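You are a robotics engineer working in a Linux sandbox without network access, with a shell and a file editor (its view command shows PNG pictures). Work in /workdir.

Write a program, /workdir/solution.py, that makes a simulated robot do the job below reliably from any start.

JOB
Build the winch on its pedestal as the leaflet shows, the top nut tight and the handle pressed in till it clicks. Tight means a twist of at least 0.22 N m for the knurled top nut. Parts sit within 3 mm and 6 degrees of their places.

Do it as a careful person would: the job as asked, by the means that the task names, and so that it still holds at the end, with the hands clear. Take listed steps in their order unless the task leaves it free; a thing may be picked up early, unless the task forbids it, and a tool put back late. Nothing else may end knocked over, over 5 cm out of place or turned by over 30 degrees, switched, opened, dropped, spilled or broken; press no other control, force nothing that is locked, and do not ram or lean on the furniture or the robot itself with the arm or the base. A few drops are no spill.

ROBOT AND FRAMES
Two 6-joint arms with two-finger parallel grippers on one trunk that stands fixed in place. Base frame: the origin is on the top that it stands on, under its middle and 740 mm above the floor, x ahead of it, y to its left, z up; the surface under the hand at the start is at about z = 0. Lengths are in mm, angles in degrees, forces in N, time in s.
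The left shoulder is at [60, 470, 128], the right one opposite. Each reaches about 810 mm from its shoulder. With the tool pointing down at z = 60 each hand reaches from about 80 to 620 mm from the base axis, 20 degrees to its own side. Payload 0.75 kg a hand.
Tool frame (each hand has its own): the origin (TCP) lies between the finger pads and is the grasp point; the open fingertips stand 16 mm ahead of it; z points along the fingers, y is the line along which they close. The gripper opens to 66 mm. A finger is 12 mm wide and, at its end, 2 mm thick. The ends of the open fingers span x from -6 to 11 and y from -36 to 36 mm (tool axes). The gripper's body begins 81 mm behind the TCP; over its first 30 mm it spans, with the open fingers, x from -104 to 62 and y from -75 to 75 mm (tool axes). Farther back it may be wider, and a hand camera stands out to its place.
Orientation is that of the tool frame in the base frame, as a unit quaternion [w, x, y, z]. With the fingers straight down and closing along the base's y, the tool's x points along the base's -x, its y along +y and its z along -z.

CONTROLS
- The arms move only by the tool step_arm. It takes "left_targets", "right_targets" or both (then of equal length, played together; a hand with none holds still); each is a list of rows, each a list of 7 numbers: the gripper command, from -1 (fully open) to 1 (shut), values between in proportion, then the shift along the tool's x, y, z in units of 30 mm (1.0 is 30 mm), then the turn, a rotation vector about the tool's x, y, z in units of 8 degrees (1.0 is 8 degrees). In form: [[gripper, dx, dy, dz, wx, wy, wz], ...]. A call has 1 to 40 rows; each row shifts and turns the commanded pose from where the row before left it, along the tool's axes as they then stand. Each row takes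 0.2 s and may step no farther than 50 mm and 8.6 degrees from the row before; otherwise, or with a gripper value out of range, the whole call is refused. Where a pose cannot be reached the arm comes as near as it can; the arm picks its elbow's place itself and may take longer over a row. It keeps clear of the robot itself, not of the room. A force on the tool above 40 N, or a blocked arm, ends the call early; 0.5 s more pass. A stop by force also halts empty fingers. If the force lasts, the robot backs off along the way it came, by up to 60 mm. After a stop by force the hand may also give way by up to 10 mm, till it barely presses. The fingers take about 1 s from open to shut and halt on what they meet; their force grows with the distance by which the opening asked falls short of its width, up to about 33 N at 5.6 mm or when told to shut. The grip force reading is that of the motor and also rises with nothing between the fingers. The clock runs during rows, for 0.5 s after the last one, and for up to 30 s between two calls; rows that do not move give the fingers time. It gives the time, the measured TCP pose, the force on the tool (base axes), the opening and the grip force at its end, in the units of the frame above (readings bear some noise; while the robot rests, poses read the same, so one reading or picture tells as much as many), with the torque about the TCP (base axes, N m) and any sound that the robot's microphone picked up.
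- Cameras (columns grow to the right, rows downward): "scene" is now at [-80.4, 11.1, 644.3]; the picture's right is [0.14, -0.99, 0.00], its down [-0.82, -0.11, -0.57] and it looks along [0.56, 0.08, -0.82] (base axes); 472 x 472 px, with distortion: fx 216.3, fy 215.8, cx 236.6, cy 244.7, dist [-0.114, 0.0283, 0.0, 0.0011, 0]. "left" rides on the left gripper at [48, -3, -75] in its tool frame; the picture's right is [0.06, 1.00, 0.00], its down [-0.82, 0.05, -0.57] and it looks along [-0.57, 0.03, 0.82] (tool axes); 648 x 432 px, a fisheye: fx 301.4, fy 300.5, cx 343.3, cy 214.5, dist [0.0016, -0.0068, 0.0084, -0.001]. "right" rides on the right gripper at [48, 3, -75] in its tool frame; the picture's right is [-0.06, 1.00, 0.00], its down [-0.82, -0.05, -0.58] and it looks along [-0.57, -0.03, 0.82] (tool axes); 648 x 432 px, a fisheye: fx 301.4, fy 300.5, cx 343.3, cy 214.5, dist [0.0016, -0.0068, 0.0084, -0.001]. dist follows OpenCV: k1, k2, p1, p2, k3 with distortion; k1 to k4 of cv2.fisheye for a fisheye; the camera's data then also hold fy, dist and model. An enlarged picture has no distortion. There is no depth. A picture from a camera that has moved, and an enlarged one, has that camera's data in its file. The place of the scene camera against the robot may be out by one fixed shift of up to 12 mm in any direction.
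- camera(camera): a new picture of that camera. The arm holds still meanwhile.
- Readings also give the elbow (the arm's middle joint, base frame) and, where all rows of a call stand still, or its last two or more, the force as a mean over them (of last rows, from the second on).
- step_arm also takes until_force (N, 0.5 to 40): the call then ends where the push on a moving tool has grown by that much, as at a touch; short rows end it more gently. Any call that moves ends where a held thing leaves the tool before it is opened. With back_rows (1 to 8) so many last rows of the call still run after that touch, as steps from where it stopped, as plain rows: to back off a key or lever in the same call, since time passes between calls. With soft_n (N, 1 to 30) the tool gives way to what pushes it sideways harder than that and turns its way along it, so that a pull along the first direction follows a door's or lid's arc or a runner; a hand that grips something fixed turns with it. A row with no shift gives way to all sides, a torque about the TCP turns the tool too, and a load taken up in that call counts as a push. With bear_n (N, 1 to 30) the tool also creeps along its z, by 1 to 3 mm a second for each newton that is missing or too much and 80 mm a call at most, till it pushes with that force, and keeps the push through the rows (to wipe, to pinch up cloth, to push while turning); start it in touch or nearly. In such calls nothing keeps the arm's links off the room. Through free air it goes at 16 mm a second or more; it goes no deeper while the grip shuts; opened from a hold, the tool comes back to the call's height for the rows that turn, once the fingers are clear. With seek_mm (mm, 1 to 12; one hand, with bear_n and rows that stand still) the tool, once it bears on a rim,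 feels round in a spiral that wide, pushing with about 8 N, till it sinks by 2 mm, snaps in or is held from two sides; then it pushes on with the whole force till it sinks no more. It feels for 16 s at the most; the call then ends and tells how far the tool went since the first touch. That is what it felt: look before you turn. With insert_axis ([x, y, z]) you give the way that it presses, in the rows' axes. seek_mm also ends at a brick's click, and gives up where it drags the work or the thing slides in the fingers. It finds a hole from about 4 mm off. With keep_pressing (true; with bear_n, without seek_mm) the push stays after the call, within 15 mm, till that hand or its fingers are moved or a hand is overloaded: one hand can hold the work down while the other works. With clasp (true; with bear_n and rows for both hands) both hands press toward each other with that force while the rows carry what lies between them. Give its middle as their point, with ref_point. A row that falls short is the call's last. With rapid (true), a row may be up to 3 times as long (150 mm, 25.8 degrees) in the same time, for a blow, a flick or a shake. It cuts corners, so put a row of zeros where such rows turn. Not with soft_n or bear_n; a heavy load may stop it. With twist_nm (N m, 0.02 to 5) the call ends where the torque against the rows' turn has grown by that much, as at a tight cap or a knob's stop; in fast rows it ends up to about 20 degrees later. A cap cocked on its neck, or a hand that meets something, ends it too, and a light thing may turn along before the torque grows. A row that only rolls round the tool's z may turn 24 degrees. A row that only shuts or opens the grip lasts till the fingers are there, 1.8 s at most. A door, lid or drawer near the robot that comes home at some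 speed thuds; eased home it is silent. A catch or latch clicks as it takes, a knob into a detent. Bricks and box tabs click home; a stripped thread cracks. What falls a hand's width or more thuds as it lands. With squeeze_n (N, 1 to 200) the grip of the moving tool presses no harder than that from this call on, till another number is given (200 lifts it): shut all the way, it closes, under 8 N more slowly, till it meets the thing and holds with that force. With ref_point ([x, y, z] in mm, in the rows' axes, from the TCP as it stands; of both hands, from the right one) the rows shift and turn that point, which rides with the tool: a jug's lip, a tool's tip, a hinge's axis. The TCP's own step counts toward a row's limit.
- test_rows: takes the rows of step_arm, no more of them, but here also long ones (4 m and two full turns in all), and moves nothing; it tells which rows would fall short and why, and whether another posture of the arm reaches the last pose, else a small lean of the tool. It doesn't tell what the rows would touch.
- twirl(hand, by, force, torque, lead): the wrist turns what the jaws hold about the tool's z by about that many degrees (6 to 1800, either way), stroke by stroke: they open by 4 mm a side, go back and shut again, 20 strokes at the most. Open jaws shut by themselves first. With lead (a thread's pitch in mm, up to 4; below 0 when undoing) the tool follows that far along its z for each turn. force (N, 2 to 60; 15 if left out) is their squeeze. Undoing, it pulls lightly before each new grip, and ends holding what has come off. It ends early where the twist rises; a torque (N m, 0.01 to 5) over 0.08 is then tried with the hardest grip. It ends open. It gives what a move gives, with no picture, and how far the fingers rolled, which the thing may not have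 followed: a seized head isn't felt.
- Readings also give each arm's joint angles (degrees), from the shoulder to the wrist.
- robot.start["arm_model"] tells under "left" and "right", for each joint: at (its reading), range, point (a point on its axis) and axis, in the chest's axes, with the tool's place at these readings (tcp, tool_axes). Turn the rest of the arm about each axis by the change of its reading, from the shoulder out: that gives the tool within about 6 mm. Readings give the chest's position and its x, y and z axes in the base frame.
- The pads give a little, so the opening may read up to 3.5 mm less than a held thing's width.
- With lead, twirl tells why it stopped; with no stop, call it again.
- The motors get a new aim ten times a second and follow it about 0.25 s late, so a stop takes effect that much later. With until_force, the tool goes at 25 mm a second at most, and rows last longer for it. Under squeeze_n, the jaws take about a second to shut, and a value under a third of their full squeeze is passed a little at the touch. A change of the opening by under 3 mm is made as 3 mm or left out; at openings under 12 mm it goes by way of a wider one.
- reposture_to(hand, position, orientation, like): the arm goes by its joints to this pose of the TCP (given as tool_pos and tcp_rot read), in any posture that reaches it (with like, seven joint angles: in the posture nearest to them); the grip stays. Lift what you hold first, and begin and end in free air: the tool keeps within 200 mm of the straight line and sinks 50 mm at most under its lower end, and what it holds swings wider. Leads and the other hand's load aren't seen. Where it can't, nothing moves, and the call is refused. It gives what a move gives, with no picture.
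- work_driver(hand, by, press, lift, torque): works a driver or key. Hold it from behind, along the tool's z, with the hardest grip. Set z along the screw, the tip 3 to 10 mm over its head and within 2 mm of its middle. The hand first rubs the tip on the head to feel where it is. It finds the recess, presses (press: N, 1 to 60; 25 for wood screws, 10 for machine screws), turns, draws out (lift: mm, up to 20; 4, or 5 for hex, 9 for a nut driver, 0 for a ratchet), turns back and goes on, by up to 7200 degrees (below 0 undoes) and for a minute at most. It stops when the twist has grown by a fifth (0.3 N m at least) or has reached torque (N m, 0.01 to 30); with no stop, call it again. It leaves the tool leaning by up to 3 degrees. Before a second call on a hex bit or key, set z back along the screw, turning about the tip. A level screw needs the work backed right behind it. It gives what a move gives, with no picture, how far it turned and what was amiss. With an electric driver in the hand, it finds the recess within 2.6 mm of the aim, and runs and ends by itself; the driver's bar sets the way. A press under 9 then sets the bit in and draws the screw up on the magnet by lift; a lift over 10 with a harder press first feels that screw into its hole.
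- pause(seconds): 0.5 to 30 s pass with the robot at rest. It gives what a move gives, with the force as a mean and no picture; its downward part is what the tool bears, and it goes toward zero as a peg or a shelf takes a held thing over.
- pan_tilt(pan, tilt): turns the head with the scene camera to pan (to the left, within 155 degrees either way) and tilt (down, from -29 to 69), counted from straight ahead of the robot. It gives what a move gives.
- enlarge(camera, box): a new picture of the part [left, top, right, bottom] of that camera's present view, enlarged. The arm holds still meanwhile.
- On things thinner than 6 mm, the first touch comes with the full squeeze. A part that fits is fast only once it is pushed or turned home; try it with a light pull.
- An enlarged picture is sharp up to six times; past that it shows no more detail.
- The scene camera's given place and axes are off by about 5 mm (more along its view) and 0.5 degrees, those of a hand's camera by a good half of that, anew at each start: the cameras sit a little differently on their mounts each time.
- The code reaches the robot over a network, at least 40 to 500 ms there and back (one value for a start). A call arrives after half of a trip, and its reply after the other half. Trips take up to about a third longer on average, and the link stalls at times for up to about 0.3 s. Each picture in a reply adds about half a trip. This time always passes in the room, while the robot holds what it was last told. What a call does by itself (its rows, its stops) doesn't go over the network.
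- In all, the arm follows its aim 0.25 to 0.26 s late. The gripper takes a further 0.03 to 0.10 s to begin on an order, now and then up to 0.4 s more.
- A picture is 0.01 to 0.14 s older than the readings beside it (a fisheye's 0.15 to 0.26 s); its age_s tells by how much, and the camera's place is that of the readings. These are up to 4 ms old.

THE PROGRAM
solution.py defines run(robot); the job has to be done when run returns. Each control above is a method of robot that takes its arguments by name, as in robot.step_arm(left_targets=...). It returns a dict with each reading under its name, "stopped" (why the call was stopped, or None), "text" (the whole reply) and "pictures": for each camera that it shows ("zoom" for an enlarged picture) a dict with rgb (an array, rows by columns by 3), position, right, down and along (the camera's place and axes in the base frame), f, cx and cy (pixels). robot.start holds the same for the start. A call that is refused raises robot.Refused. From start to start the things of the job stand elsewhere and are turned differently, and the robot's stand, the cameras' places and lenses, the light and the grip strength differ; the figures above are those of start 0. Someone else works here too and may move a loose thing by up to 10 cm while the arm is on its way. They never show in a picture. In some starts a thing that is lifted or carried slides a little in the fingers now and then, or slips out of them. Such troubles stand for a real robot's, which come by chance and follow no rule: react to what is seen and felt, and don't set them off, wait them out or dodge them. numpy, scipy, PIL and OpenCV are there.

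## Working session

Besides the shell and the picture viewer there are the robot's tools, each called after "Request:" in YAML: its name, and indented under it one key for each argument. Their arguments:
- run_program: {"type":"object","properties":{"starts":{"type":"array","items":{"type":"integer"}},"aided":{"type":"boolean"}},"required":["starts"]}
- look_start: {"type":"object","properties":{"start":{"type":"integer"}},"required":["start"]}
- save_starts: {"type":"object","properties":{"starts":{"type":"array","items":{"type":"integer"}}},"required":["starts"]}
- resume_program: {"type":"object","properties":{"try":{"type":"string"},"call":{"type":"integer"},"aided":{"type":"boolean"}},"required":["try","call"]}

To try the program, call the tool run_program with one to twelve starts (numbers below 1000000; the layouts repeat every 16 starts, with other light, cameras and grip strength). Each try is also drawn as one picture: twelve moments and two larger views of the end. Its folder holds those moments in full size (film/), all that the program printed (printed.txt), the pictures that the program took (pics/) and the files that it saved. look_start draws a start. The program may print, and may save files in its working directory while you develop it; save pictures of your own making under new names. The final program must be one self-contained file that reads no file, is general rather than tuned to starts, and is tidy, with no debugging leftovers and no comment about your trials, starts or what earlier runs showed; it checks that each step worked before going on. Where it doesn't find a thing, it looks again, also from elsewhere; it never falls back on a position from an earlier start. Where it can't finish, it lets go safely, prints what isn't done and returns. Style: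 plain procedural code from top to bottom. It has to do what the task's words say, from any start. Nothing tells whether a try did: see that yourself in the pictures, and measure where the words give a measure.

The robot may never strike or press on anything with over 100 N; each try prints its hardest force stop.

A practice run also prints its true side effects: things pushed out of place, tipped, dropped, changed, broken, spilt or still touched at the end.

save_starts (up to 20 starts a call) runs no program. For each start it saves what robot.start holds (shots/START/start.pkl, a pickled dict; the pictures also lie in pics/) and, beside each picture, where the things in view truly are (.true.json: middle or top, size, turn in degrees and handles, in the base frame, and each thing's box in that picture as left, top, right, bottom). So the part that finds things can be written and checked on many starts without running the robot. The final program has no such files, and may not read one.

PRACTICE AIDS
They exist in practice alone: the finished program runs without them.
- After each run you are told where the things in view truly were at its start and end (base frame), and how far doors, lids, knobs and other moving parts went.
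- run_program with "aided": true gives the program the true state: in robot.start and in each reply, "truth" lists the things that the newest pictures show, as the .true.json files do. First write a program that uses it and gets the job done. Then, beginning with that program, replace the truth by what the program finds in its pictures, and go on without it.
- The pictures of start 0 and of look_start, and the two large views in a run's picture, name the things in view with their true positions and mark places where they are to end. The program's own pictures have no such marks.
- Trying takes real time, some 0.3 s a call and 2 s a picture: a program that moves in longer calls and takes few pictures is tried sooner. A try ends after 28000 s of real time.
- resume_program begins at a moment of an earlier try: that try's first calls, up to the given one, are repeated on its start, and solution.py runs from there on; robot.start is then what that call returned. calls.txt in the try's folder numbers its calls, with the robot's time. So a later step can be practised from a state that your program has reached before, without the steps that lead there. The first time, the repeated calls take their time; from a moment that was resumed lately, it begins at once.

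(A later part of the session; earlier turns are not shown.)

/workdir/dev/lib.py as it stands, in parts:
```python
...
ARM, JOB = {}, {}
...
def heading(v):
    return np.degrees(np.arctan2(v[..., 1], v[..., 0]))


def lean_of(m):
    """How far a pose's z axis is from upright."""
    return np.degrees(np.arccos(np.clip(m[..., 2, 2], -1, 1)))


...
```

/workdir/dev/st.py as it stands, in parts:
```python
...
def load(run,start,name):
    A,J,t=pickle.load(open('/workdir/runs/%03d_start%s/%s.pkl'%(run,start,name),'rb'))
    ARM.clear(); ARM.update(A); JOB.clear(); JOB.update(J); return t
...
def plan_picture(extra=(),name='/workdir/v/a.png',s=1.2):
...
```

```bash
cd /workdir && cat src/60_parts.py src/65_survey.py; cat dev/st.py; cat dev/lg.sh
```

```text
# ---------------------------------------------------------------- the parts' shapes

def height_of(kind):
    return max(z for _, z in KINDS[kind]['section'])


def radius_of(kind):
    return max(r for r, _ in KINDS[kind]['section'])


def grip_point(kind):
    return np.array((BALANCE, 0, 21 + 0.08 * BALANCE) if kind == 'handle' else (0, 0, height_of(kind)), float)


def like_turns(kind, step=15):
    """The turns after which a part looks the same."""
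    return np.arange(0, 360, KINDS[kind].get('alike') or step)


def toppled(kind, at):
    return kind != 'handle' and lean_of(at) > 45


def both_sides(half):
    return np.array(half + [(x, -y) for x, y in half[::-1]], float)


def carry_edges(m, edges):
    return np.c_[carry(m, edges[:, :3]), edges[:, 3:6] @ m[:3, :3].T]


def hidden_by(kind, points, eye):
    """Which points the body of a part hides from the eye, all in the part's frame."""
    shape = KINDS[kind]
    if 'body' not in shape:
        body = np.zeros((2000, 700), np.uint8)
        cut = shape['section'] + [(0, 0)] * (shape['section'][0][0] == 0)
        cut += [(cut[-1][0] - 3, 0), (cut[-1][0] - 8, cut[0][1] - 4)] * (kind in ('drum', 'deep jaw'))
        cv2.fillPoly(body, [np.round(np.array(cut) * 10 + (0, 10)).astype(np.int32)], 1)
        shape['body'] = cv2.erode(body, np.ones((3, 3), np.uint8))
    ray = eye - points[:, :3]
    nearby = np.geomspace(0.4, 130, 30) / norm(ray, axis=1, keepdims=True)
    crossing = (np.linspace(0.5, height_of(kind) - 0.5, 12) - points[:, 2:3]) / (ray[:, 2:] + 1e-9)
    steps = points[:, None, :3] + np.clip(np.hstack([nearby, crossing]), nearby[:, :1], 1)[..., None] * ray[:, None]
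    return shape['body'][np.clip(steps[..., 2] * 10 + 10.5, 0, 1999).astype(int),
                         np.clip(norm(steps[..., :2], axis=2) * 10 + 0.5, 0, 699).astype(int)].any(1)


def pocket_edges(pockets, z):
    return [carry_edges(shift(x, y, z) @ about(2, turn), polygon(both_sides(rim), 0))
            for x, y, turn in pockets for rim in POCKET_RIMS]


def part_edges(kind, eye):
    """The edges of a part that can be seen from the eye, in the part's frame."""
    section = KINDS[kind]['section']
    if kind == 'pawl' and eye[2] < 0.5 * norm(eye[:2]):
        corners = both_sides(PAWL_SIDE)
        across = corners @ (eye[1], -eye[0])
        ends = corners[[across.argmin(), across.argmax()]]
        return np.vstack([segment((*end, 1), (*end, 13), 14) for end in ends]
                         + [segment((*ends[0], z), (*ends[1], z), 16) for z in (0, 14)])
    if kind == 'pawl':
        return np.vstack([polygon(both_sides(PAWL_TOP), 14, 0.7), polygon(both_sides(PAWL_SIDE), 13.3, 2.5)])
    if kind == 'gear':
        tooth = np.array([(12.7, -1.8, 0), (16, -0.72, 0), (16, 0.72, 0), (12.7, 1.8, 0)])
        outline = carry(about(2, np.arange(16) * 22.5), tooth).reshape(-1, 3)[:, :2]
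        return np.vstack([polygon(outline, 12, 2), circle(4.25, 12)])
    edges = [circle(r, z, count=int(max(40, 1.5 * r)) if z > 1 else 20) for r, z in section if r > 0]
    edges += [flanks(low, high, eye, int(2 + (high[1] - low[1]) / 3)) for high, low in zip(section, section[1:])
              if high[1] - low[1] > 8 + 0.5 * abs(high[0] - low[0])]
    if kind == 'knob':
        edges = edges[:2] + edges[4:]
    if kind == 'pedestal':
        edges += pocket_edges(BASE_POCKETS, POCKET_TOP) + [circle(r, BOSS_TOP, boss, 30) for boss in BOSSES for r in (9, 5.14)]
        edges += [circle(3.45, 25, 52 * about(2, a)[:2, 0], 20) for a in (0, -40, 140, 180)]
    if kind == 'drum':
        edges += pocket_edges(DRUM_POCKETS, 99)
    if kind == 'feeder':
        edges += [segment((24, s * 8, 4), (49, s * 5.3, 4), 14) for s in (-1, 1)] + [segment((56.5, -5, 8), (56.5, 5, 8), 6)]
    if kind == 'handle':
        edges.append(carry_edges(shift(KNOB, 0, 0), part_edges('knob', eye - (KNOB, 0, 0))))
        bar = np.vstack([segment(*[(x, side * half, levels[k]) for x, half, *levels in BAR], 40)
                         for side in (-1, 1) for k in (0, 1)])
        facing = (eye - bar[:, :3] - np.outer(eye[0] - bar[:, 0], (0, 0, 0.08)))[:, 1:] * np.repeat(
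            [(-1, -1), (-1, 1), (1, -1), (1, 1)], 40, axis=0)
        edges.append(bar[(facing > 0).any(1) & ~hidden_by('knob', bar[:, :3] - (KNOB, 0, 0), eye - (KNOB, 0, 0))])
    edges = np.vstack(edges)
    return edges[~hidden_by(kind, edges, eye)]


def visible_edges(thing, at, eye):
    """Those edges of a thing at this pose that no other part hides; the eye is in the thing's frame."""
    edges = part_edges(thing['kind'], eye)
    for other in [JOB['base']] + JOB['things']:
        if other is not thing and other['state'] != 'lost':
            place = inv(pose_of(other)) @ at
            if len(edges) and norm(place[:2, 3]) < 200:
                edges = edges[~hidden_by(other['kind'], carry(place, edges[:, :3]), carry(place, eye))]
    return edges


def pose_of(thing):
    return hand_pose(thing['hand']) @ ARM[thing['hand']]['holds'] if thing['state'] == 'held' else thing['pose']


def part_blocks(kind, at):
    """A part as obstacles."""
    x, y, z = at[:3, 3]
    turn = heading(at[:, 0])
    if kind == 'handle':
        balls = part_balls(kind)
        return [block(x, y, r, z + r) for (x, y, z), r in zip(carry(at, balls[:, :3]), balls[:, 3])]
    if toppled(kind, at):
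        middle = carry(at, (0, 0, height_of(kind) / 2))
        return [block(*middle[:2], radius_of(kind), middle[2] + radius_of(kind), heading(at[:, 2]), height_of(kind) / 2)]
    if kind == 'pawl':
        return [block(x, y, 4, z + 14, turn, 4.5)]
    section = KINDS[kind]['section']
    blocks = [block(x, y, r, z + top) for r, top in section
              if not any(r1 >= r and top1 >= top and (r1, top1) != (r, top) for r1, top1 in section)]
    if kind == 'drum':
        blocks += [block(*carry(at, (px, py, 0))[:2], 6.7, z + 99, turn, 4.5) for px, py, _ in DRUM_POCKETS]
    if kind == 'feeder':
        blocks.append(block(*carry(at, (38, 0, 0))[:2], 7, z + 9, turn, 13))
    return blocks


def part_balls(kind):
    """Balls that stand for a part in the hand."""
    if kind == 'handle':
        bar = [(x, 0, 21 + 0.08 * x, 10) for x in range(20, KNOB, 12)]
        return np.array([(0, 0, 8, 8), (0, 0, 17, 15)] + bar + [(KNOB, 0, z, 15) for z in range(47, 110, 12)], float)
    balls = [(*point[:3], 0) for r, z in KINDS[kind]['section'] for point in circle(r, z, count=4 + int(r / 2))]
    balls += [(0, 0, z, 8) for z in range(8, height_of(kind) - 20, 12)]
    return np.array(balls + [(x, 0, 4, 5) for x in (30, 42, 53)] * (kind == 'feeder'), float)


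def known_blocks(without=None):
    furniture = [[*carry(at, (*b[:2], 0))[:2], heading(at[:, 0]), *b[3:]] for kind, at in JOB['furniture'].items()
                 for b in FURNITURE[kind]]
    parts = [b for thing in JOB['things'] if thing is not without and thing['state'] in ('loose', 'built')
             for b in part_blocks(thing['kind'], thing['pose'])]
    bases = [block(*SHOULDER[h][:2] + ARM[h]['errors'][6:8], 112, 200) for h in HANDS]
    return JOB['fixtures'] + furniture + parts + bases + MAST


def all_obstacles(without=None):
    return known_blocks(without) + JOB['unknown']


def pedestal_blocks():
    at = JOB['pedestal']
    x, y, turn = *at[:2, 3], heading(at[:, 0])
    return ([block(x, y, 3, 20, turn, 77, 82), block(x, y, 62, 25), block(x, y, 18, 50), block(x, y, 15, POST_TOP)]
            + [block(*carry(at, (*boss, 0))[:2], 9, 37.6) for boss in BOSSES]
            + [block(*carry(at, (px, py, 0))[:2], 6.7, 37.5, turn + pt, 4.5) for px, py, pt in BASE_POCKETS])


# ---------------------------------------------------------------- measuring a part

def picture_of(h, thing, margin=12):
    """An enlarged picture of a thing where it is thought to be."""
    r, top = radius_of(thing['kind']) + margin, height_of(thing['kind'])
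    outline = np.vstack([circle(r, z, count=12) for z in (top + margin / 2, -margin / 2)])
    if thing['kind'] == 'handle':
        outline = np.vstack([outline] + [circle(r, z, (KNOB, 0), 6) for z in (30, 125)])
    if thing['kind'] == 'feeder':
        outline = np.vstack([outline, circle(margin, 5, (55, 0), 6)])
    return snap(h, carry(inv(camera_pose(h, ARM[h]['q'])) @ pose_of(thing), outline[:, :3]), 0)


def measure(pictures, thing, spread, search=0, variants=np.eye(4)[None], pivot=None, within=999):
    """A thing's pose from pictures, and the share of its edges that were met. spread is how far it may be from where
    it is thought to be, along and about its own axes; search (mm) and variants of its pose widen the first look.
    Only edges within so far of its axis count."""
    pivot = grip_point(thing['kind']) if pivot is None else pivot
    spread = np.array(spread, float)
    start = guess = pose_of(thing)

    def changed(x):
        return start @ shift(*pivot) @ pose(x) @ shift(*-np.array(pivot))

    def edges_from(eye, picture=None):
        edges = visible_edges(thing, start, eye)
        return edges[norm(edges[:, :2], axis=1) < within]
    guesses, slides, effects = guess @ variants, [], []
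    for picture in pictures if search else ():
        view = inv(picture['pose'])
        edges = edges_from(carry(inv(guess), picture['pose'][:3, 3]))
        shown = edges[uncovered(picture, pixels(picture, carry(guess, edges[:, :3])))]
        if len(shown) < 20:
            return guess, 0
        middle = shown[:, :3].mean(0)
        index, slide, _ = slide_to_match(picture, view @ guesses, shown if len(variants) == 1 else edges,
                                         search * picture['f'] / carry(view @ guess, middle)[2])
        start, guesses = guesses[index], guesses[index:index + 1]
        slides.append(slide)
        effects.append(slopes(lambda x: pixels(picture, carry(changed(x * spread), middle)), np.zeros(6))[1])
    if search:
        effect = np.vstack(effects)
        start = changed(spread * np.linalg.solve(effect.T @ effect + np.eye(6), effect.T @ np.concatenate(slides)))
    x, share, count, told = fit_edges(pictures, edges_from, lambda x, p: inv(p['pose']) @ changed(x), np.zeros(6),
                                      spread / 4, (9, 6, 4, 3, 3))
    for p in pictures: note_fit(p, inv(p['pose']) @ changed(x), edges_from, '%s %.2f' % (thing['kind'], share))  #D
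    note('measure', thing['kind'], gap(guess, changed(x), pivot), share, count)  #D
    return changed(x), share * (count >= 20)


def refined(pictures, thing, search):
    """The pose of a resting part that may be so far from where it is thought to be, and the share of its edges met."""
    alike = KINDS[thing['kind']].get('alike', 0)
    swing = min(alike / 2, 180 if search > 5 else 12)
    spread = [search, search, 3, 0.01, 0.01, 8 if alike else 0.01]
    variants = about(2, np.linspace(-swing, swing, 1 + 2 * int(swing / 3)))
    if thing['kind'] == 'handle' or lean_of(thing['pose']) > 3:
        variants, spread = about(2, [0]), [search, search, search, 4, 4, 4]
    best, random, middle = measure(pictures, thing, spread, search, variants), np.random.default_rng(0), shift(KNOB / 2, 0, 30)
    for size in np.linspace(1, 0.2, 24) if thing['kind'] == 'handle' and search > 6 else ():
        guess = best[0] @ middle @ pose(size * random.normal(0, (4, 4, 4, 12, 3, 3))) @ inv(middle)
        best = max(best, measure(pictures, thing, spread, 5, inv(thing['pose']) @ guess[None]), key=lambda fit: fit[1])
    return best


# ---------------------------------------------------------------- surveying the top

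def overview(h, point):
    """A picture of the top round a point as if a hand's camera looked straight down, put together from enlarged ones."""
    at = camera_pose(h, ARM[h]['q'])
    xs, ys = (np.arange(v + VIEW_REACH, v - VIEW_REACH, -1 / MAP_SCALE) for v in point[:2])
    total, weights = np.zeros((len(xs), len(ys), 3), np.float32), np.zeros((len(xs), len(ys), 1), np.float32)
    for rows, columns in itertools.product((slice(len(xs) // 2 + 20), slice(len(xs) // 2 - 20, None)), repeat=2):
        picture = snap(h, carry(inv(at), [(xs[rows][i], ys[columns][j], 0) for i in (0, -1) for j in (0, -1)]), 0)
        free = np.uint8(uncovered(picture, np.dstack(np.meshgrid(*map(np.arange, picture['rgb'].shape[1::-1]))), 1))
        layers = np.dstack([picture['rgb'], np.minimum(cv2.distanceTransform(free, cv2.DIST_L1, 3), 30)]).astype(np.float32)
        layers = top_view(picture, layers, xs[rows], ys[columns], 0)
        total[rows, columns] += layers[..., :3] * layers[..., 3:]
        weights[rows, columns] += layers[..., 3:]
    x, y, z = at[:3, 3]
    return dict(rgb=np.uint8(total / np.maximum(weights, 1e-6) + 0.5), fingers=np.uint8(weights[..., 0] < 1), camera=h,
                pose=shift(x, y, z) @ about(2, -90) @ about(0, 180), f=z * MAP_SCALE,
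                cx=(ys[0] - y) * MAP_SCALE, cy=(xs[0] - x) * MAP_SCALE)


def tour(lookouts):
    """Overviews of the top round some points, each by the nearer hand."""
    views = []
    for x, y in lookouts:
        h = 'left' if y > 0 else 'right'
        try:
            park(OTHER[h])
            face(h, np.array([x, y, 0]), (460,), (85, 75, 65, 55))
        except Trouble:
            continue
        views.append(overview(h, (x, y)))
    return views


def colour_map(view, colour):
    """How much each pixel of an overview looks like a colour, from 0 to 255."""
    if colour not in view:
        level = tones(dict(view))
        mat = (view['fingers'] == 0) & (level[..., 1] < -0.08)
        usual = np.median(level[mat], 0) if mat.any() else np.zeros(3, np.float32)
        mat = np.float32(mat & (norm((level - usual)[..., 1:], axis=2) < 0.1))[..., None]
        level -= (cv2.blur(level * mat, (91, 91)) + 1e-3 * usual) / (cv2.blur(mat, (91, 91))[..., None] + 1e-3)
        for name, (mean, spread) in COLOURS.items():
            unlike = 1 - np.exp(-0.5 * (((level - np.float32(mean)) / np.float32(spread)) ** 2).sum(2))
            view[name] = np.uint8(255 * (unlike if name == 'not mat' else 1 - unlike ** 2))
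    return view[colour]


def cropped(view, points):
    """The part of an overview round some points."""
    spots = pixels(view, points)
    (left, top), (right, bottom) = np.clip([spots.min(0) - 50, spots.max(0) + 50], 0, None).astype(int)
    return dict(view, rgb=view['rgb'][top:bottom, left:right], fingers=view['fingers'][top:bottom, left:right],
                cx=view['cx'] - left, cy=view['cy'] - top)


def outline_of(kind, grow):
    """The outline of a piece of furniture, grown by so much, as pairs of points at its foot and top."""
    if kind == 'leaflet':
        points = carry(about(1, -63), polygon(both_sides([(-grow, 210 + grow), (99, 210 + grow)]), 0, 8)[:, :3])
        return np.stack([points[points[:, 2] < 80]] * 2, 1)
    blocks = np.array(FURNITURE[kind], float)
    halves = blocks[:, 3:5] + 0.85 * blocks[:, 5:6]
    pairs = np.vstack([np.stack([polygon(b[:2] + (half + grow) * both_sides([(1, 1), (-1, 1)]), z, 10)[:, :3]
                                 for z in (0, b[6])], 1) for b, half in zip(blocks, halves) if half[1] > 5])
    return pairs[((abs(pairs[:, :1, :2] - blocks[:, :2]) - halves).max(2).min(1) > 3) | (grow < 0)]


def pattern_of(kind, lying):
    """Where a thing shows a colour and where it shows none: the colour, a weight, and rows of points of which the least
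    coloured counts."""
    if kind in FURNITURE:
        colour = 'white' if kind == 'leaflet' else 'wood'
        return [(colour, 1, outline_of(kind, -3).reshape(-1, 1, 3)), (colour, -1, outline_of(kind, 4))]
    if kind == 'handle':
        knob = np.vstack([circle(10, z, (KNOB, 0), 4) for z in (48, 60, 80, 100, 115)])[:, None, :3]
        bar = np.array([[(x, 0, 21 + 0.08 * x)] for x in range(20, 180, 16)] + [[(x, 0, z)] for x in (-9, 9) for z in (8, 22)])
        beside = np.array([[(x, 18 * s, 21 + 0.08 * x), (x, 0, 21 + 0.08 * x + 16 * s), (x, 0, 21 + 0.08 * x - 16 * s)]
                           for x in (40, 90, 140) for s in (-1, 1)] + [[(-22, 0, 22)] * 3])
        return [('red', 0.6, knob), ('steel', 0.5, bar), ('steel', -0.3, beside),
                ('red', -0.2, np.array([[(KNOB, 0, 130)], [(KNOB, 0, 30)]]))]
    (colour, *rings), radius, height = PAINT[kind], radius_of(kind), height_of(kind)
    if lying:
        box = both_sides([(1, 1), (-1, 1)])
        inside, outside = (carry(shift(0, 0, height / 2) @ about(0, 90), polygon(box * size, 0, height / 4)[:, :3])
                           for size in ((radius / 2, height / 2 - 2), (radius + 3, height / 2 + 3)))
        return [(colour, 1, inside[:, None]), ('not mat', -1, outside[:, None])]
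    if kind == 'pawl':
        inside, outside = (polygon(both_sides(PAWL_TOP) * size, 14, 4)[:, None, :3] for size in ((0.8, 0.5), (1.3, 1.9)))
        return [(colour, 1, inside), ('not mat', -1, outside)]
    inside = [circle(r, z, count=12) for r, z in rings] + [segment((28, 0, 4), (50, 0, 4))] * (kind == 'feeder')
    outside = [circle(radius + 3, z, count=12)[:, :3] for z in (height * (kind == 'pin'), height)]
    return [(colour, 1, np.vstack(inside)[:, None, :3]), ('not mat', -1, np.stack(outside, 1))]


def grounded(kind, poses):
    """Poses raised or lowered till the part just touches the top."""
    balls = part_balls(kind)
    return shift(0, 0, (balls[:, 3] - carry(poses, balls[:, :3])[..., 2]).max(-1)) @ poses


def ways_to_rest(kind, lying):
    turns = about(2, np.arange(0, 360, 6 if kind in FURNITURE else 15))
    if kind == 'handle':
        rolls, pitches = np.meshgrid(np.arange(-180, 180, 15), np.arange(-15, 16, 7.5))
        return grounded(kind, (turns[:, None, None] @ about(1, pitches) @ about(0, rolls)).reshape(-1, 4, 4))
    if lying:
        return grounded(kind, turns @ about(0, 90))
    return turns if kind in ('pawl', 'feeder', *FURNITURE) else turns[:1]


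def colour_match(views, pattern, poses):
    """How well the free parts of some overviews show a thing's pattern at each of these poses."""
    if len(poses) > 2000:
        return np.concatenate([colour_match(views, pattern, half) for half in np.array_split(poses, 2)])
    total = 0
    for colour, weight, points in pattern:
        places = carry(poses, points.reshape(-1, 3))
        value, count = 0.002, 0.01
        for view in views:
            spots = pixels(view, places)
            free = sample(view['free'], spots)
            value, count = value + free * sample(colour_map(view, colour), spots) / 255, count + free
        total = total + weight * (value / count).reshape(len(poses), len(points), -1).min(2).mean(1)
    return total


def likely_poses(view, others, kind, lying, count):
    """The poses in which a thing's pattern best matches an overview, and some others with it, each with its match."""
    pattern, rests, random = pattern_of(kind, lying), ways_to_rest(kind, lying), np.random.default_rng(0)
    colour, _, points = pattern[0]
    marks = np.vstack([points[::3, 0] for *_, points in pattern])
    freedom = np.array([1, 1, *[0.7 * (kind == 'handle')] * 3, 60 / np.ptp(marks)])
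    rows, columns = np.nonzero((colour_map(view, colour) * view['free'])[::3, ::3] > 150)
    if not len(rows):
        return []
    spots = random.integers(len(rows), size=min(3 * len(rows) * len(rests), 20000))
    rests = random.choice(rests, len(spots))
    eye, anchors = view['pose'][:3, 3], carry(rests, random.choice(points, len(spots)))[:, 0]
    rays = np.c_[view['cy'] - 3 * rows[spots], view['cx'] - 3 * columns[spots]] / view['f']
    poses = shift(*(eye[:2] + rays * (eye[2] - anchors[:, 2:]) - anchors[:, :2]).T, 0) @ rests
    poses = poses[np.argsort(-colour_match([view], pattern, poses))[:1000]]
    matches = colour_match([view] + others, pattern, poses)
    poses, found = poses[np.argsort(-matches)[:(matches > 0.2).sum()]], []
    while len(poses) and len(found) < count:
        best = poses[0]
        for size in (12, 8, 6, 4, 4, 3, 3, 2, 2, 1, 0.5)[6 * (np.ptp(marks) < 150):]:
            x, y, z, *angles = size * freedom[:, None] * random.normal(size=(6, 100)) * (np.arange(100) > 0)
            middle = shift(*carry(best, marks.mean(0)))
            tries = shift(x, y, z) @ middle @ about(0, angles[0]) @ about(1, angles[1]) @ about(2, angles[2]) @ inv(middle) @ best
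            matches = colour_match([view] + others, pattern, tries)
            best = tries[matches.argmax()]
        found.append((matches.max(), best))
        for done in (poses[0], best):
            poses = poses[norm(carry(poses, marks.mean(0)) - carry(done, marks.mean(0)), axis=1) > 15]
    return found


def free_pixels(view, blocks):
    """The pixels of an overview that neither the fingers nor these obstacles cover."""
    free = np.zeros_like(view['fingers'])
    cv2.fillConvexPoly(free, pixels(view, WORK_AREA).astype(np.int32), 1)
    free = np.pad((free > view['fingers'])[1:-1, 1:-1], 1).astype(np.uint8)
    for x, y, turn, length, width, radius, top in blocks:
        rim = circle(radius + 2, 0, count=16)[:, :3]
        rim += np.sign(rim) * (length, width, 0)
        outline = carry(shift(x, y, np.array([0, min(top, 0.8 * view['pose'][2, 3])])) @ about(2, turn), rim)
        cv2.fillConvexPoly(free, cv2.convexHull(pixels(view, outline.reshape(-1, 3)).astype(np.int32)), 0)
    return free


def strange_pixels(view):
    """The free pixels of an overview that show something big which is not the mat."""
    other = np.uint8(colour_map(view, 'not mat') > 180) & view['free']
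    return cv2.morphologyEx(other, cv2.MORPH_OPEN, np.ones((int(45 * MAP_SCALE),) * 2, np.uint8))


def missing(kind):
    if kind in FURNITURE:
        return kind not in JOB['furniture']
    return sum(thing['kind'] == kind and thing['state'] == 'lost' for thing in JOB['things'])


def sightings_of(views, kind):
    """Where some overviews may show a thing of a kind, each with its merit: by the colours, for a part by its edges too,
    and more if a second overview agrees."""
    long, guesses, found = kind in ('handle', *FURNITURE), [], []
    for view in views:
        others = [other for other in views if other is not view and long]
        for lying in (False, True)[kind == 'spindle':1 + (kind in ('pin', 'pawl', 'cage', 'spindle'))]:
            guesses += [(*guess, view) for guess in likely_poses(view, others, kind, lying, 1 + missing(kind))]
    if long:
        return [(match + 0.3 * (kind in FURNITURE), kind, at) for match, at, _ in guesses]
    guesses = sorted(guesses, key=lambda guess: -guess[0])[:8 + 6 * missing(kind)]
    if kind in IN_RACK and 'rack' in JOB['furniture']:
        guesses += [(0.7, JOB['furniture']['rack'] @ shift(0, y, z) @ about(0, roll), view)
                    for y, z, roll in IN_RACK[kind] for view in views]
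    for match, at, view in guesses:
        points = carry(at, part_balls(kind)[:, :3])
        if uncovered(view, pixels(view, points)).mean() > 0.7:
            at, share = refined([cropped(view, points)], dict(kind=kind, pose=at, state='loose'), 6)
            note('guess', kind, at[:3, 3], lean_of(at), match, share)  #D
            found.append(((match + share) / 2, at, view))
    agreeing = [[second for second, place, other in found if other is not view and norm((place - at)[:3, 3]) < 10]
                for _, at, view in found]
    return [(0.6 * merit + 0.4 * min(max(seconds + [merit - 0.15]), merit), kind, at)
            for (merit, at, _), seconds in zip(found, agreeing)]


def recognise(views, least):
    """Notes those of the missing things that some overviews show. What is seen best has the first claim to its place."""
    for group in BIGGEST_FIRST:
        for view in views if any(missing(kind) for kind in group) else ():
            view['free'] = free_pixels(view, known_blocks() * ('handle' not in group))
            if group in BIGGEST_FIRST[-2:]:
                view['free'] &= 1 - cv2.dilate(strange_pixels(view), np.ones((int(30 * MAP_SCALE),) * 2, np.uint8))
        finds, claimed = [find for kind in group if missing(kind) for find in sightings_of(views, kind)], []
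        finds = [(merit - 0.15 * sum(kind == name and norm((at - place)[:2, 3]) < 8 for name, place in JOB['not there']), kind, at)
                 for merit, kind, at in finds]
        for merit, kind, at in sorted(finds, key=lambda find: -find[0]):
            if merit > least and kind in FURNITURE:
                JOB['furniture'].setdefault(kind, at)
            elif merit > least and missing(kind):
                middle = carry(at, (0, 0, height_of(kind) / 2))
                if all(norm((middle - other)[:2]) > radius + 8 for other, radius in claimed):
                    note('find', kind, middle, lean_of(at), merit)  #D
                    claimed.append((middle, max(radius_of(kind), 15 * toppled(kind, at))))
                    thing = next(thing for thing in JOB['things'] if thing['kind'] == kind and thing['state'] == 'lost')
                    thing.update(pose=at, state='loose')
                    thing['merit'] = merit  #D


def strange_blocks(views):
    """Obstacles for the places where every overview that takes them in shows something big and unknown."""
    cells = np.array([(x, y, 0) for x in range(200, 780, 30) for y in range(-560, 700, 30)], float)
    seen = strange = 0
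    for view in views:
        view['free'], spots = free_pixels(view, known_blocks()), pixels(view, cells[None])
        seen, strange = seen + sample(view['free'], spots)[0], strange + sample(strange_pixels(view), spots)[0]
    return [block(x, y, 25, 200) for x, y, _ in cells[(seen > 0) & (strange == seen)]]


def unsurveyed(height, far):
    """Obstacles for a top that has not been looked over: what lies on it, and what may stand beyond far."""
    return [block(300, 0, 5, height, 0, 600, 800), block(far + 250, 0, 5, 280, 0, 250, 800)]


def survey(first=()):
    """Looks for the parts that are missing: round some first points, all over the top, then from other places."""
    views = []
    for lookouts, least in [(first, 0.62), (LOOKOUTS, 0.6), (LOOKOUTS + (-70, 90), 0.55), (LOOKOUTS + (60, -90), 0.5)]:
        if len(lookouts) and any(thing['state'] == 'lost' for thing in JOB['things']):
            views += tour(lookouts)
            recognise(views, least)
            note_views(views)  #D
    return views


"""exec this, then load(run,start,name): offline planning state"""
import sys,os,glob,pickle; sys.path.insert(0,'/workdir/dev')
os.makedirs('/tmp/off',exist_ok=True); os.chdir('/tmp/off')
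import lib; from lib import *
def load(run,start,name):
    A,J,t=pickle.load(open('/workdir/runs/%03d_start%s/%s.pkl'%(run,start,name),'rb'))
    ARM.clear(); ARM.update(A); JOB.clear(); JOB.update(J); return t
def things(kind): return [t for t in JOB['things'] if t['kind']==kind]
def plan_picture(extra=(),name='/workdir/v/a.png',s=1.2):
    im=np.full((int(900*s),int(1300*s),3),255,np.uint8)
    P=lambda p:np.c_[(700-p[:,1])*s,(800-p[:,0])*s].astype(np.int32)
    for b in sorted(list(all_obstacles())+list(extra),key=lambda b:b[6]):
        x,y,turn,l,w,r,top=b
        rim=circle(max(r,.1),0,count=24)[:,:3]; rim+=np.sign(rim)*(l,w,0)
        c=int(max(0,230-top*1.1)); q=P(carry(shift(x,y,0)@about(2,turn),rim))
        cv2.fillConvexPoly(im,q,(c,c,255) if any(b is u for u in JOB['unknown']) else (c,c,c)); cv2.polylines(im,[q],True,(0,0,0))
    for t in JOB['things']:
        if t['state']=='loose': cv2.putText(im,t['kind'],tuple(map(int,P(t['pose'][None,:3,3])[0]+(8,-8))),0,0.5,(200,0,0),1,cv2.LINE_AA)
    cv2.imwrite(name,im)
#!/bin/sh
# lg.sh RUN START FROM TO [all]   (at most 70 lines)
f=/workdir/runs/$(printf %03d $1)_start$2/log.txt
if [ -z "$5" ]; then X="guess|sight|arm |  press|  slide|measure|  push|stops so far|at grip|\] over|\] find"; else X="guess|sight|arm |stops so far"; fi
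grep '^\[' $f | grep -v -E "$X" | awk -v a=$3 -v b=$4 '{s=$0; sub(/^\[ */,"",s); split(s,p," "); if (p[1]+0>=a && p[1]+0<=b) print}' | cut -c1-170 | head -${N:-70}
```

```bash
cd /workdir && ls runs/040_start0/*.pkl | tail -5; dev/lg.sh 40 0 1080 1310; echo; dev/lg.sh 40 10 1380 1470; echo; dev/lg.sh 40 8 1060 1260
```

```text
runs/040_start0/trouble1169.pkl
runs/040_start0/trouble1297.pkl
runs/040_start0/trouble1302.pkl
runs/040_start0/views.pkl
runs/040_start0/views_1193.pkl
[1091  691 p143] inspect drum True [-0.3   0.75 -0.59  0.    0.    2.35]
[1091  691 p143] STATE step11 t=1091.00
[1091  694 p143] PLAN pawl [ 286.04 -128.88    0.11] right lean 0 score 59.6 {} [140.  50.]
[1105  699 p144] closely pawl 0.9 [ 1.22  0.51 -0.58 -0.    0.   -0.1 ]
[1126  704 p145] gripped pawl 15.8 33.2 [-0.53  0.29  0.66  0.55  0.08  0.08]
[1146  711 p146] PLAN pawl [140.1   48.38   0.  ] left lean 35 score 26.5 {'seat_spin': 0.0, 'release': 1.0} 
[1156  714 p147] closely pawl 0.82 [-0.8   0.34 -0.13 -0.    0.   -0.57]
[1168  718 p148] gripped pawl 15.8 33.0 [ 0.26 -0.14  0.5   0.25  0.37  0.07]
[1169  719 p148] TROUBLE the pawl slipped out
[1169  719 p148] STATE trouble1169 t=1169.90
[1193  734 p160] PLAN pawl [138.71  49.18   0.06] left lean -30 score 26.6 {'seat_spin': 0.0, 'release': 1.0} 
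[1207  737 p161] closely pawl 0.84 [ 0.72 -0.1  -0.26 -0.    0.   -0.97]
[1223  742 p162] gripped pawl 15.8 32.9 [ 0.2  -0.06  0.44 -0.06  0.31 -0.06]
[1245  752 p164] in at attempt 0
[1249  754 p165] inspect pawl True [-1.39 -0.43 -0.48 -0.    0.    0.75]
[1249  754 p165] STATE step12 t=1249.00
[1249  754 p165] PLAN drum [388.1   95.78  27.  ] left lean -80 score 23.0 {'angle': 20.0} 
[1267  761 p166] gripped drum 56.1 32.7 [ 0.33 -0.31  0.22 -0.22  0.27 -0.49]
[1269  763 p166] stroke drum 20.0 19.8 None [-0.1  1.1  0.7] [-0.08, 0.04, -0.04]
[1280  768 p167] inspect drum True [ 0.31  0.41  0.13  0.   -0.    0.71]
[1280  769 p167] PLAN pawl [ 567.36 -151.25    0.18] right lean -30 score 49.8 {} [190.  25.]
[1292  774 p168] closely pawl 0.62 [ 1.8  -1.08  0.4   0.   -0.    2.53]
[1297  776 p169] STATE trouble1297 t=1297.10
[1302  781 p169] TROUBLE no way to bring the pawl in
[1302  781 p169] STATE trouble1302 t=1302.10
[1302  784 p169] TROUBLE no way to bring the pawl in
[1302  784 p169] STATE trouble1302 t=1302.10
[1302  788 p169] TROUBLE no way to bring the pawl in
[1302  788 p169] STATE trouble1302 t=1302.10
[1302  790 p169] TROUBLE no way to bring the pawl in
[1302  790 p169] STATE trouble1302 t=1302.10
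[1302  793 p169] TROUBLE no way to bring the pawl in
[1302  793 p169] STATE trouble1302 t=1302.10
[1302  798 p169] TROUBLE no way to bring the pawl in
[1302  798 p169] STATE trouble1302 t=1302.10
[1302  803 p169] TROUBLE no way to bring the pawl in
[1302  803 p169] STATE trouble1302 t=1302.10
[1302  803 p169] END 12

[1380  835 p207] inspect pawl True [ 1.12  2.45  1.13  0.   -0.   -0.07]
[1380  835 p207] STATE step12 t=1380.90
[1380  835 p207] PLAN drum [379.56 102.55  27.  ] left lean -80 score 23.0 {'angle': 20.0} 
[1407  843 p208] gripped drum 56.6 32.6 [ 0.56 -0.21 -0.32 -0.11 -0.25  0.74]
[1409  846 p208] stroke drum 20.0 20.09 None [ 0.5  0.9 -0.6] [-0.06, -0.01, 0.0]
[1420  850 p209] inspect drum True [ 0.06  0.91 -0.03 -0.    0.   -1.99]
[1420  850 p209] PLAN drum [379.56 102.55  27.  ] left lean -80 score 20.0 {'angle': 1.904202182438624} 
[1444  857 p210] gripped drum 56.3 33.1 [-0.07 -0.21 -0.15  0.01  0.57  0.21]
[1445  859 p210] stroke drum 1.9 1.78 None [ 0.  -0.5 -2.1] [-0.02, -0.1, 0.02]
[1456  863 p211] inspect drum True [ 0.26  1.53  0.24 -0.    0.    0.47]
[1456  866 p211] TROUBLE no way to bring the pawl in
[1456  866 p211] STATE trouble1456 t=1456.80
[1465  870 p211] TROUBLE no way to bring the pawl in
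[1465  870 p211] STATE trouble1465 t=1465.00
[1465  873 p211] TROUBLE no way to bring the pawl in
[1465  873 p211] STATE trouble1465 t=1465.00
[1465  876 p211] TROUBLE no way to bring the pawl in
[1465  876 p211] STATE trouble1465 t=1465.00
[1465  879 p211] TROUBLE no way to bring the pawl in
[1465  879 p211] STATE trouble1465 t=1465.00
[1465  882 p211] TROUBLE no way to bring the pawl in
[1465  882 p211] STATE trouble1465 t=1465.00
[1465  884 p211] TROUBLE no way to bring the pawl in
[1465  884 p211] STATE trouble1465 t=1465.00
[1465  887 p211] TROUBLE no way to bring the pawl in
[1465  887 p211] STATE trouble1465 t=1465.00
[1465  887 p211] END 12

[1077  719 p199] gripped drum 56.5 32.6 [-0.24  0.2   0.24  0.08  0.3  -0.11]
[1079  722 p199] stroke drum 20.0 19.98 None [ 0.   0.2 -0.4] [0.02, 0.07, -0.11]
[1090  726 p200] inspect drum True [-0.83  1.18 -0.76 -0.    0.    0.18]
[1090  726 p200] PLAN pawl [289.04 116.25   0.11] left lean 35 score 17.2 {'seat_spin': 0.0, 'release': 1.0} 
[1094  728 p201] closely pawl 0.84 [ 0.48 -0.95  0.23 -0.   -0.   -0.32]
[1111  732 p202] gripped pawl 0.0 24.3 [ 0.79 -1.19  5.77  0.15 -1.13  0.19]
[1114  733 p202] TROUBLE the fingers did not shut well on the pawl
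[1114  733 p202] STATE trouble1114 t=1114.50
[1120  735 p202] PLAN pawl [289.73 115.11   0.1 ] left lean 40 score 15.3 {'seat_spin': 0.0, 'release': 1.0} 
[1128  737 p203] closely pawl 0.7 [ 4.79 -0.71  0.22 -0.   -0.   -0.2 ]
[1128  743 p203] PLAN pawl [456.64 -92.53   0.08] right lean 15 score 51.1 {} [190.   0.]
[1145  747 p204] closely pawl 0.85 [-1.72  2.36 -0.79 -0.   -0.    0.32]
[1160  751 p205] gripped pawl 15.8 32.8 [-1.03  0.43  0.22  0.16 -0.05 -0.18]
[1174  756 p206] PLAN pawl [189.47  -0.27   0.  ] left lean -30 score 23.4 {'seat_spin': 0.0, 'release': 1.0} 
[1185  760 p207] closely pawl 0.79 [ 2.2  -1.8   0.65  0.   -0.   -0.22]
[1201  764 p208] gripped pawl 15.8 32.5 [ 0.3   0.3  -0.58  0.14  0.04  0.01]
[1235  782 p210] in at attempt 0
[1238  784 p211] inspect pawl True [ 0.59  1.03  1.88 -0.    0.   -1.76]
[1238  784 p211] STATE step12 t=1238.70
[1238  793 p211] TROUBLE no way to bring the pawl in
[1238  793 p211] STATE trouble1238 t=1238.70
[1251  803 p211] TROUBLE no way to bring the pawl in
[1251  803 p211] STATE trouble1251 t=1251.10
[1251  810 p211] TROUBLE no way to bring the pawl in
[1251  810 p211] STATE trouble1251 t=1251.10
[1251  817 p211] TROUBLE no way to bring the pawl in
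[1251  817 p211] STATE trouble1251 t=1251.10
[1251  824 p211] TROUBLE no way to bring the pawl in
[1251  824 p211] STATE trouble1251 t=1251.10
[1251  831 p211] TROUBLE no way to bring the pawl in
[1251  831 p211] STATE trouble1251 t=1251.10
[1251  837 p211] TROUBLE no way to bring the pawl in
[1251  837 p211] STATE trouble1251 t=1251.10
[1251  844 p211] TROUBLE no way to bring the pawl in
[1251  844 p211] STATE trouble1251 t=1251.10
[1251  844 p211] END 12
```

```bash
cd /workdir && cat > /tmp/a1.py <<'E'
exec(open('/workdir/dev/st.py').read())
ims=[]
for run,start,name in ((40,0,'trouble1302'),(40,10,'trouble1465'),(40,8,'trouble1251'),(39,5,'trouble648')):
    load(run,start,name); JOB['tried']=[]
    plan_picture(s=0.6,name='/tmp/p.png'); ims.append(cv2.imread('/tmp/p.png'))
    print(start,[(t['kind'],t['pose'][:3,3].round(),round(float(heading(t['pose'][:,0])))) for t in JOB['things'] if t['state']=='loose' and t['kind'] in('pawl','gear','handle')], {k:(v[:2,3].round(),round(float(heading(v[:,0])))) for k,v in JOB['furniture'].items()})
cv2.imwrite('/workdir/v/a.png',np.vstack([np.hstack(ims[:2]),np.hstack(ims[2:])]))
E
python /tmp/a1.py
```

```text
0 [('pawl', array([ 573., -150.,    3.]), -152), ('handle', array([699., 413.,  15.]), -167)] {'leaflet': (array([599.,  96.]), -2), 'rack': (array([501., -53.]), -2), 'stand': (array([522., 284.]), -2)}
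10 [('pawl', array([541.,  17.,   0.]), 119), ('handle', array([576., 377.,  13.]), 132)] {'leaflet': (array([599., 120.]), 0), 'rack': (array([495., -44.]), 0), 'stand': (array([508., 293.]), 1)}
8 [('pawl', array([295., 114.,   0.]), -44), ('handle', array([638., 383.,  15.]), 177)] {'leaflet': (array([597.,  97.]), 6), 'rack': (array([500., -47.]), 0), 'stand': (array([517., 291.]), 0)}
5 [('gear', array([ 552., -125.,    0.]), 3), ('pawl', array([ 264., -344.,    0.]), -30), ('pawl', array([481., -63.,   0.]), -30), ('pawl', array([ 439., -134.,    0.]), -67), ('pawl', array([ 287., -138.,    0.]), 142), ('handle', array([477.,  77.,   7.]), 180)] {'leaflet': (array([593.,  -2.]), 4), 'rack': (array([ 495., -143.]), 0), 'stand': (array([513., 193.]), 1)}
```

View /workdir/v/a.png

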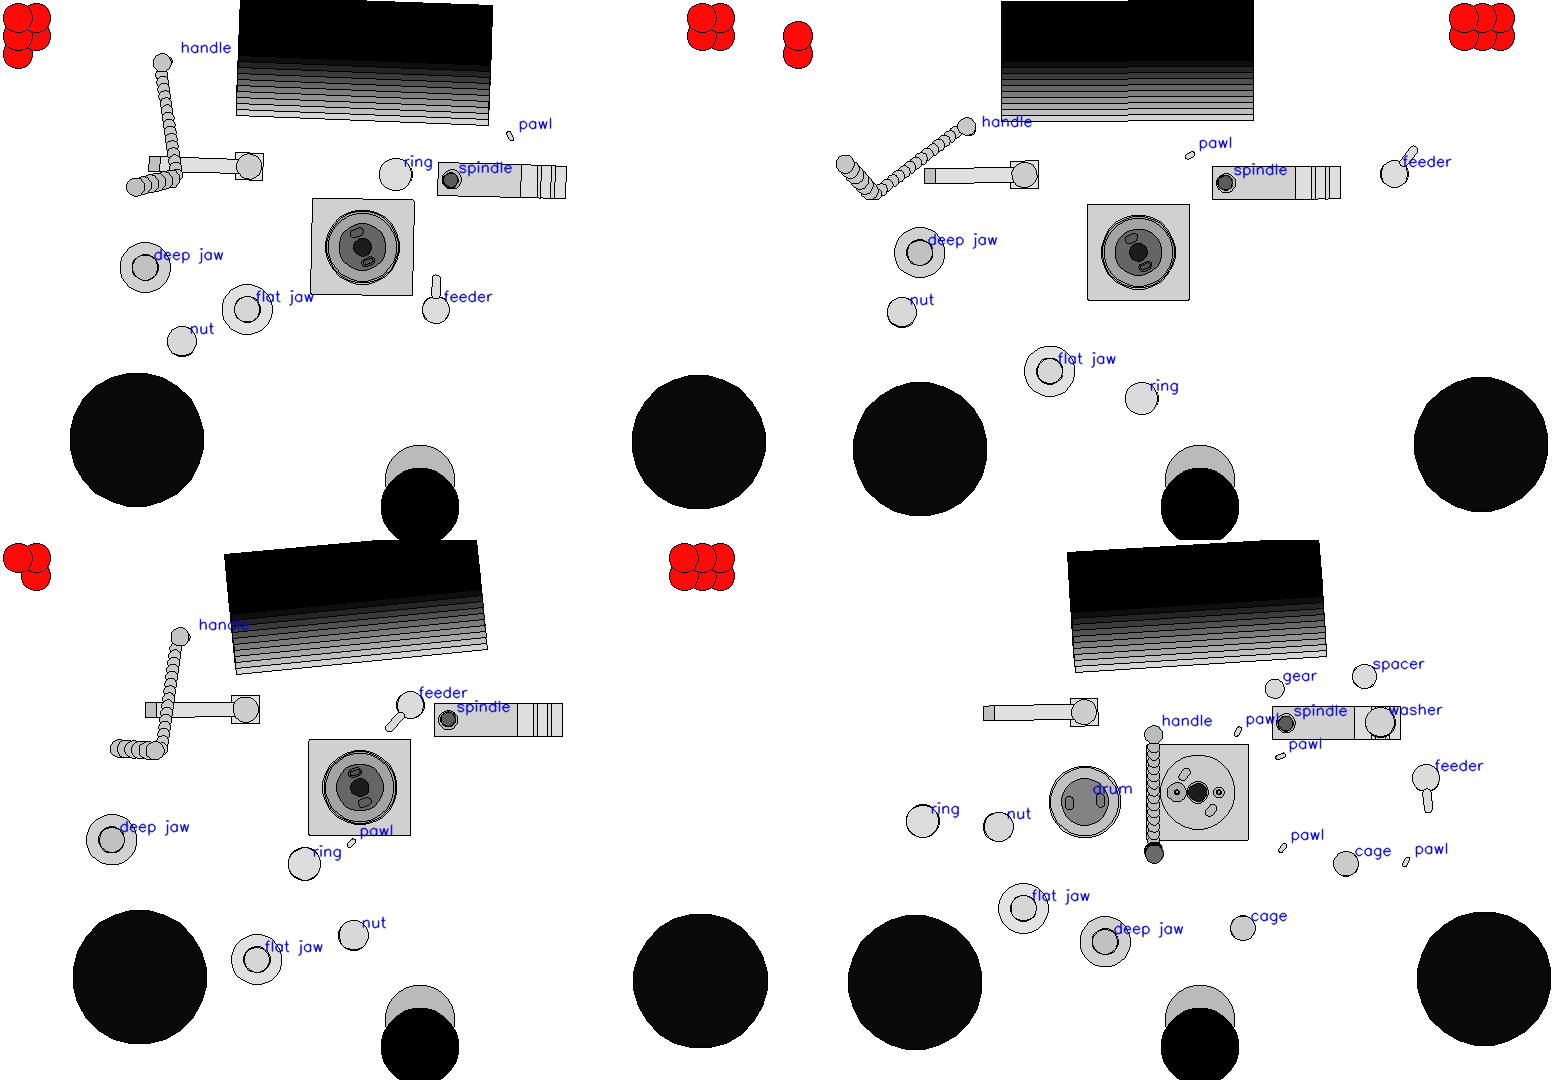

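```bash
cd /workdir && ls runs/040_start{4,6,7,11}/trouble*.pkl; cat > /tmp/a1.py <<'E'
exec(open('/workdir/dev/st.py').read())
ims=[]
for run,start,name in ((40,4,'trouble2010'),(40,7,'trouble1842'),(40,6,'step19'),(40,11,'trouble1055')):
    load(run,start,name); JOB['tried']=[]
    plan_picture(s=0.6,name='/tmp/p.png'); ims.append(cv2.imread('/tmp/p.png'))
    print(start,[(t['kind'],t['pose'][:3,3].round(),round(float(heading(t['pose'][:,0]))),round(float(lean_of(t['pose'])))) for t in JOB['things'] if t['state']=='loose' and t['kind'] in('washer','handle')], {k:(v[:2,3].round(),round(float(heading(v[:,0])))) for k,v in JOB['furniture'].items()})
cv2.imwrite('/workdir/v/a.png',np.vstack([np.hstack(ims[:2]),np.hstack(ims[2:])]))
E
python /tmp/a1.py; dev/lg.sh 40 6 2370 2800;  dev/lg.sh 40 11 800 1040
```

```text
runs/040_start11/trouble1038.pkl
runs/040_start11/trouble1055.pkl
runs/040_start11/trouble842.pkl
runs/040_start4/trouble1987.pkl
runs/040_start4/trouble2010.pkl
runs/040_start4/trouble456.pkl
runs/040_start4/trouble497.pkl
runs/040_start6/trouble1442.pkl
runs/040_start6/trouble1707.pkl
runs/040_start6/trouble2544.pkl
runs/040_start6/trouble2790.pkl
runs/040_start6/trouble2827.pkl
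runs/040_start7/trouble1815.pkl
runs/040_start7/trouble1842.pkl
4 [('handle', array([340., 526.,  17.]), -103, 86)] {'leaflet': (array([626., 187.]), -1), 'rack': (array([494.,  59.]), 0), 'stand': (array([511., 397.]), 0)}
7 [('handle', array([506., 409.,  14.]), -72, 88)] {'leaflet': (array([561., 170.]), 1), 'rack': (array([446.,   5.]), 0), 'stand': (array([462., 343.]), 0)}
6 [('handle', array([242., 114.,  12.]), -104, 86)] {'leaflet': (array([564., 139.]), 0), 'rack': (array([446., -91.]), 1), 'stand': (array([460., 246.]), 0)}
11 [('washer', array([ 426., -126.,    0.]), 1, 0), ('handle', array([467., 243.,  10.]), -93, 89)] {'leaflet': (array([522., 289.]), -9), 'rack': (array([446.,   9.]), 1), 'stand': (array([461., 348.]), 0)}
[2380 1191 p220] inspect spindle True [ 0.14 -0.24 -0.06 -0.    0.    0.  ]
[2380 1191 p220] STATE step19 t=2380.10
[2380 1200 p220] PLAN handle [242.03 113.87  12.32] right lean 78 score 42.1 {'seat_spin': -30.0, 'release': 2.0} 
[2400 1206 p221] closely handle 0 [0. 0. 0. 0. 0. 0.]
[2404 1216 p222] closely handle 0.69 [-0.53 -0.04 -0.11  1.3   0.71 -0.2 ]
[2429 1223 p223] gripped handle 12.6 32.7 [ 0.55  0.31 -0.4  -0.04  0.3  -0.06]
[2516 1263 p226] TEXT heard: snap
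[2521 1265 p226] in at attempt 0
[2531 1269 p227] inspect handle False [0. 0. 0. 0. 0. 0.]
[2535 1271 p228] inspect handle False [0. 0. 0. 0. 0. 0.]
[2540 1273 p229] inspect handle False [0. 0. 0. 0. 0. 0.]
[2544 1275 p230] inspect handle False [0. 0. 0. 0. 0. 0.]
[2544 1275 p230] TROUBLE the handle is not on its seat
[2544 1275 p230] STATE trouble2544 t=2544.00
[2790 1485 p386] TROUBLE no way to bring the handle in
[2790 1485 p386] STATE trouble2790 t=2790.60
[ 802  564 p120] in at attempt 0
[ 805  566 p121] inspect pawl True [ 0.14 -0.59  2.07  0.   -0.    0.67]
[ 805  566 p121] STATE step06 t=805.60
[ 805  567 p121] PLAN washer [ 447.57 -144.72   12.03] right lean 45 score 19.6 {'seat_spin': 75.0, 'release': 2.0} 
[ 819  571 p122] closely washer 0.74 [ 1.38 -0.32  0.14 -0.    0.   -0.  ]
[ 837  576 p123] gripped washer 48.7 32.7 [ 0.09 -0.59 -0.38  0.02  0.23 -0.12]
[ 842  578 p123] TEXT heard: thud
[ 842  578 p123] TROUBLE the washer slipped out
[ 842  578 p123] STATE trouble842 t=842.10
[1038  749 p279] TROUBLE no way to bring the washer in
[1038  749 p279] STATE trouble1038 t=1038.80
```

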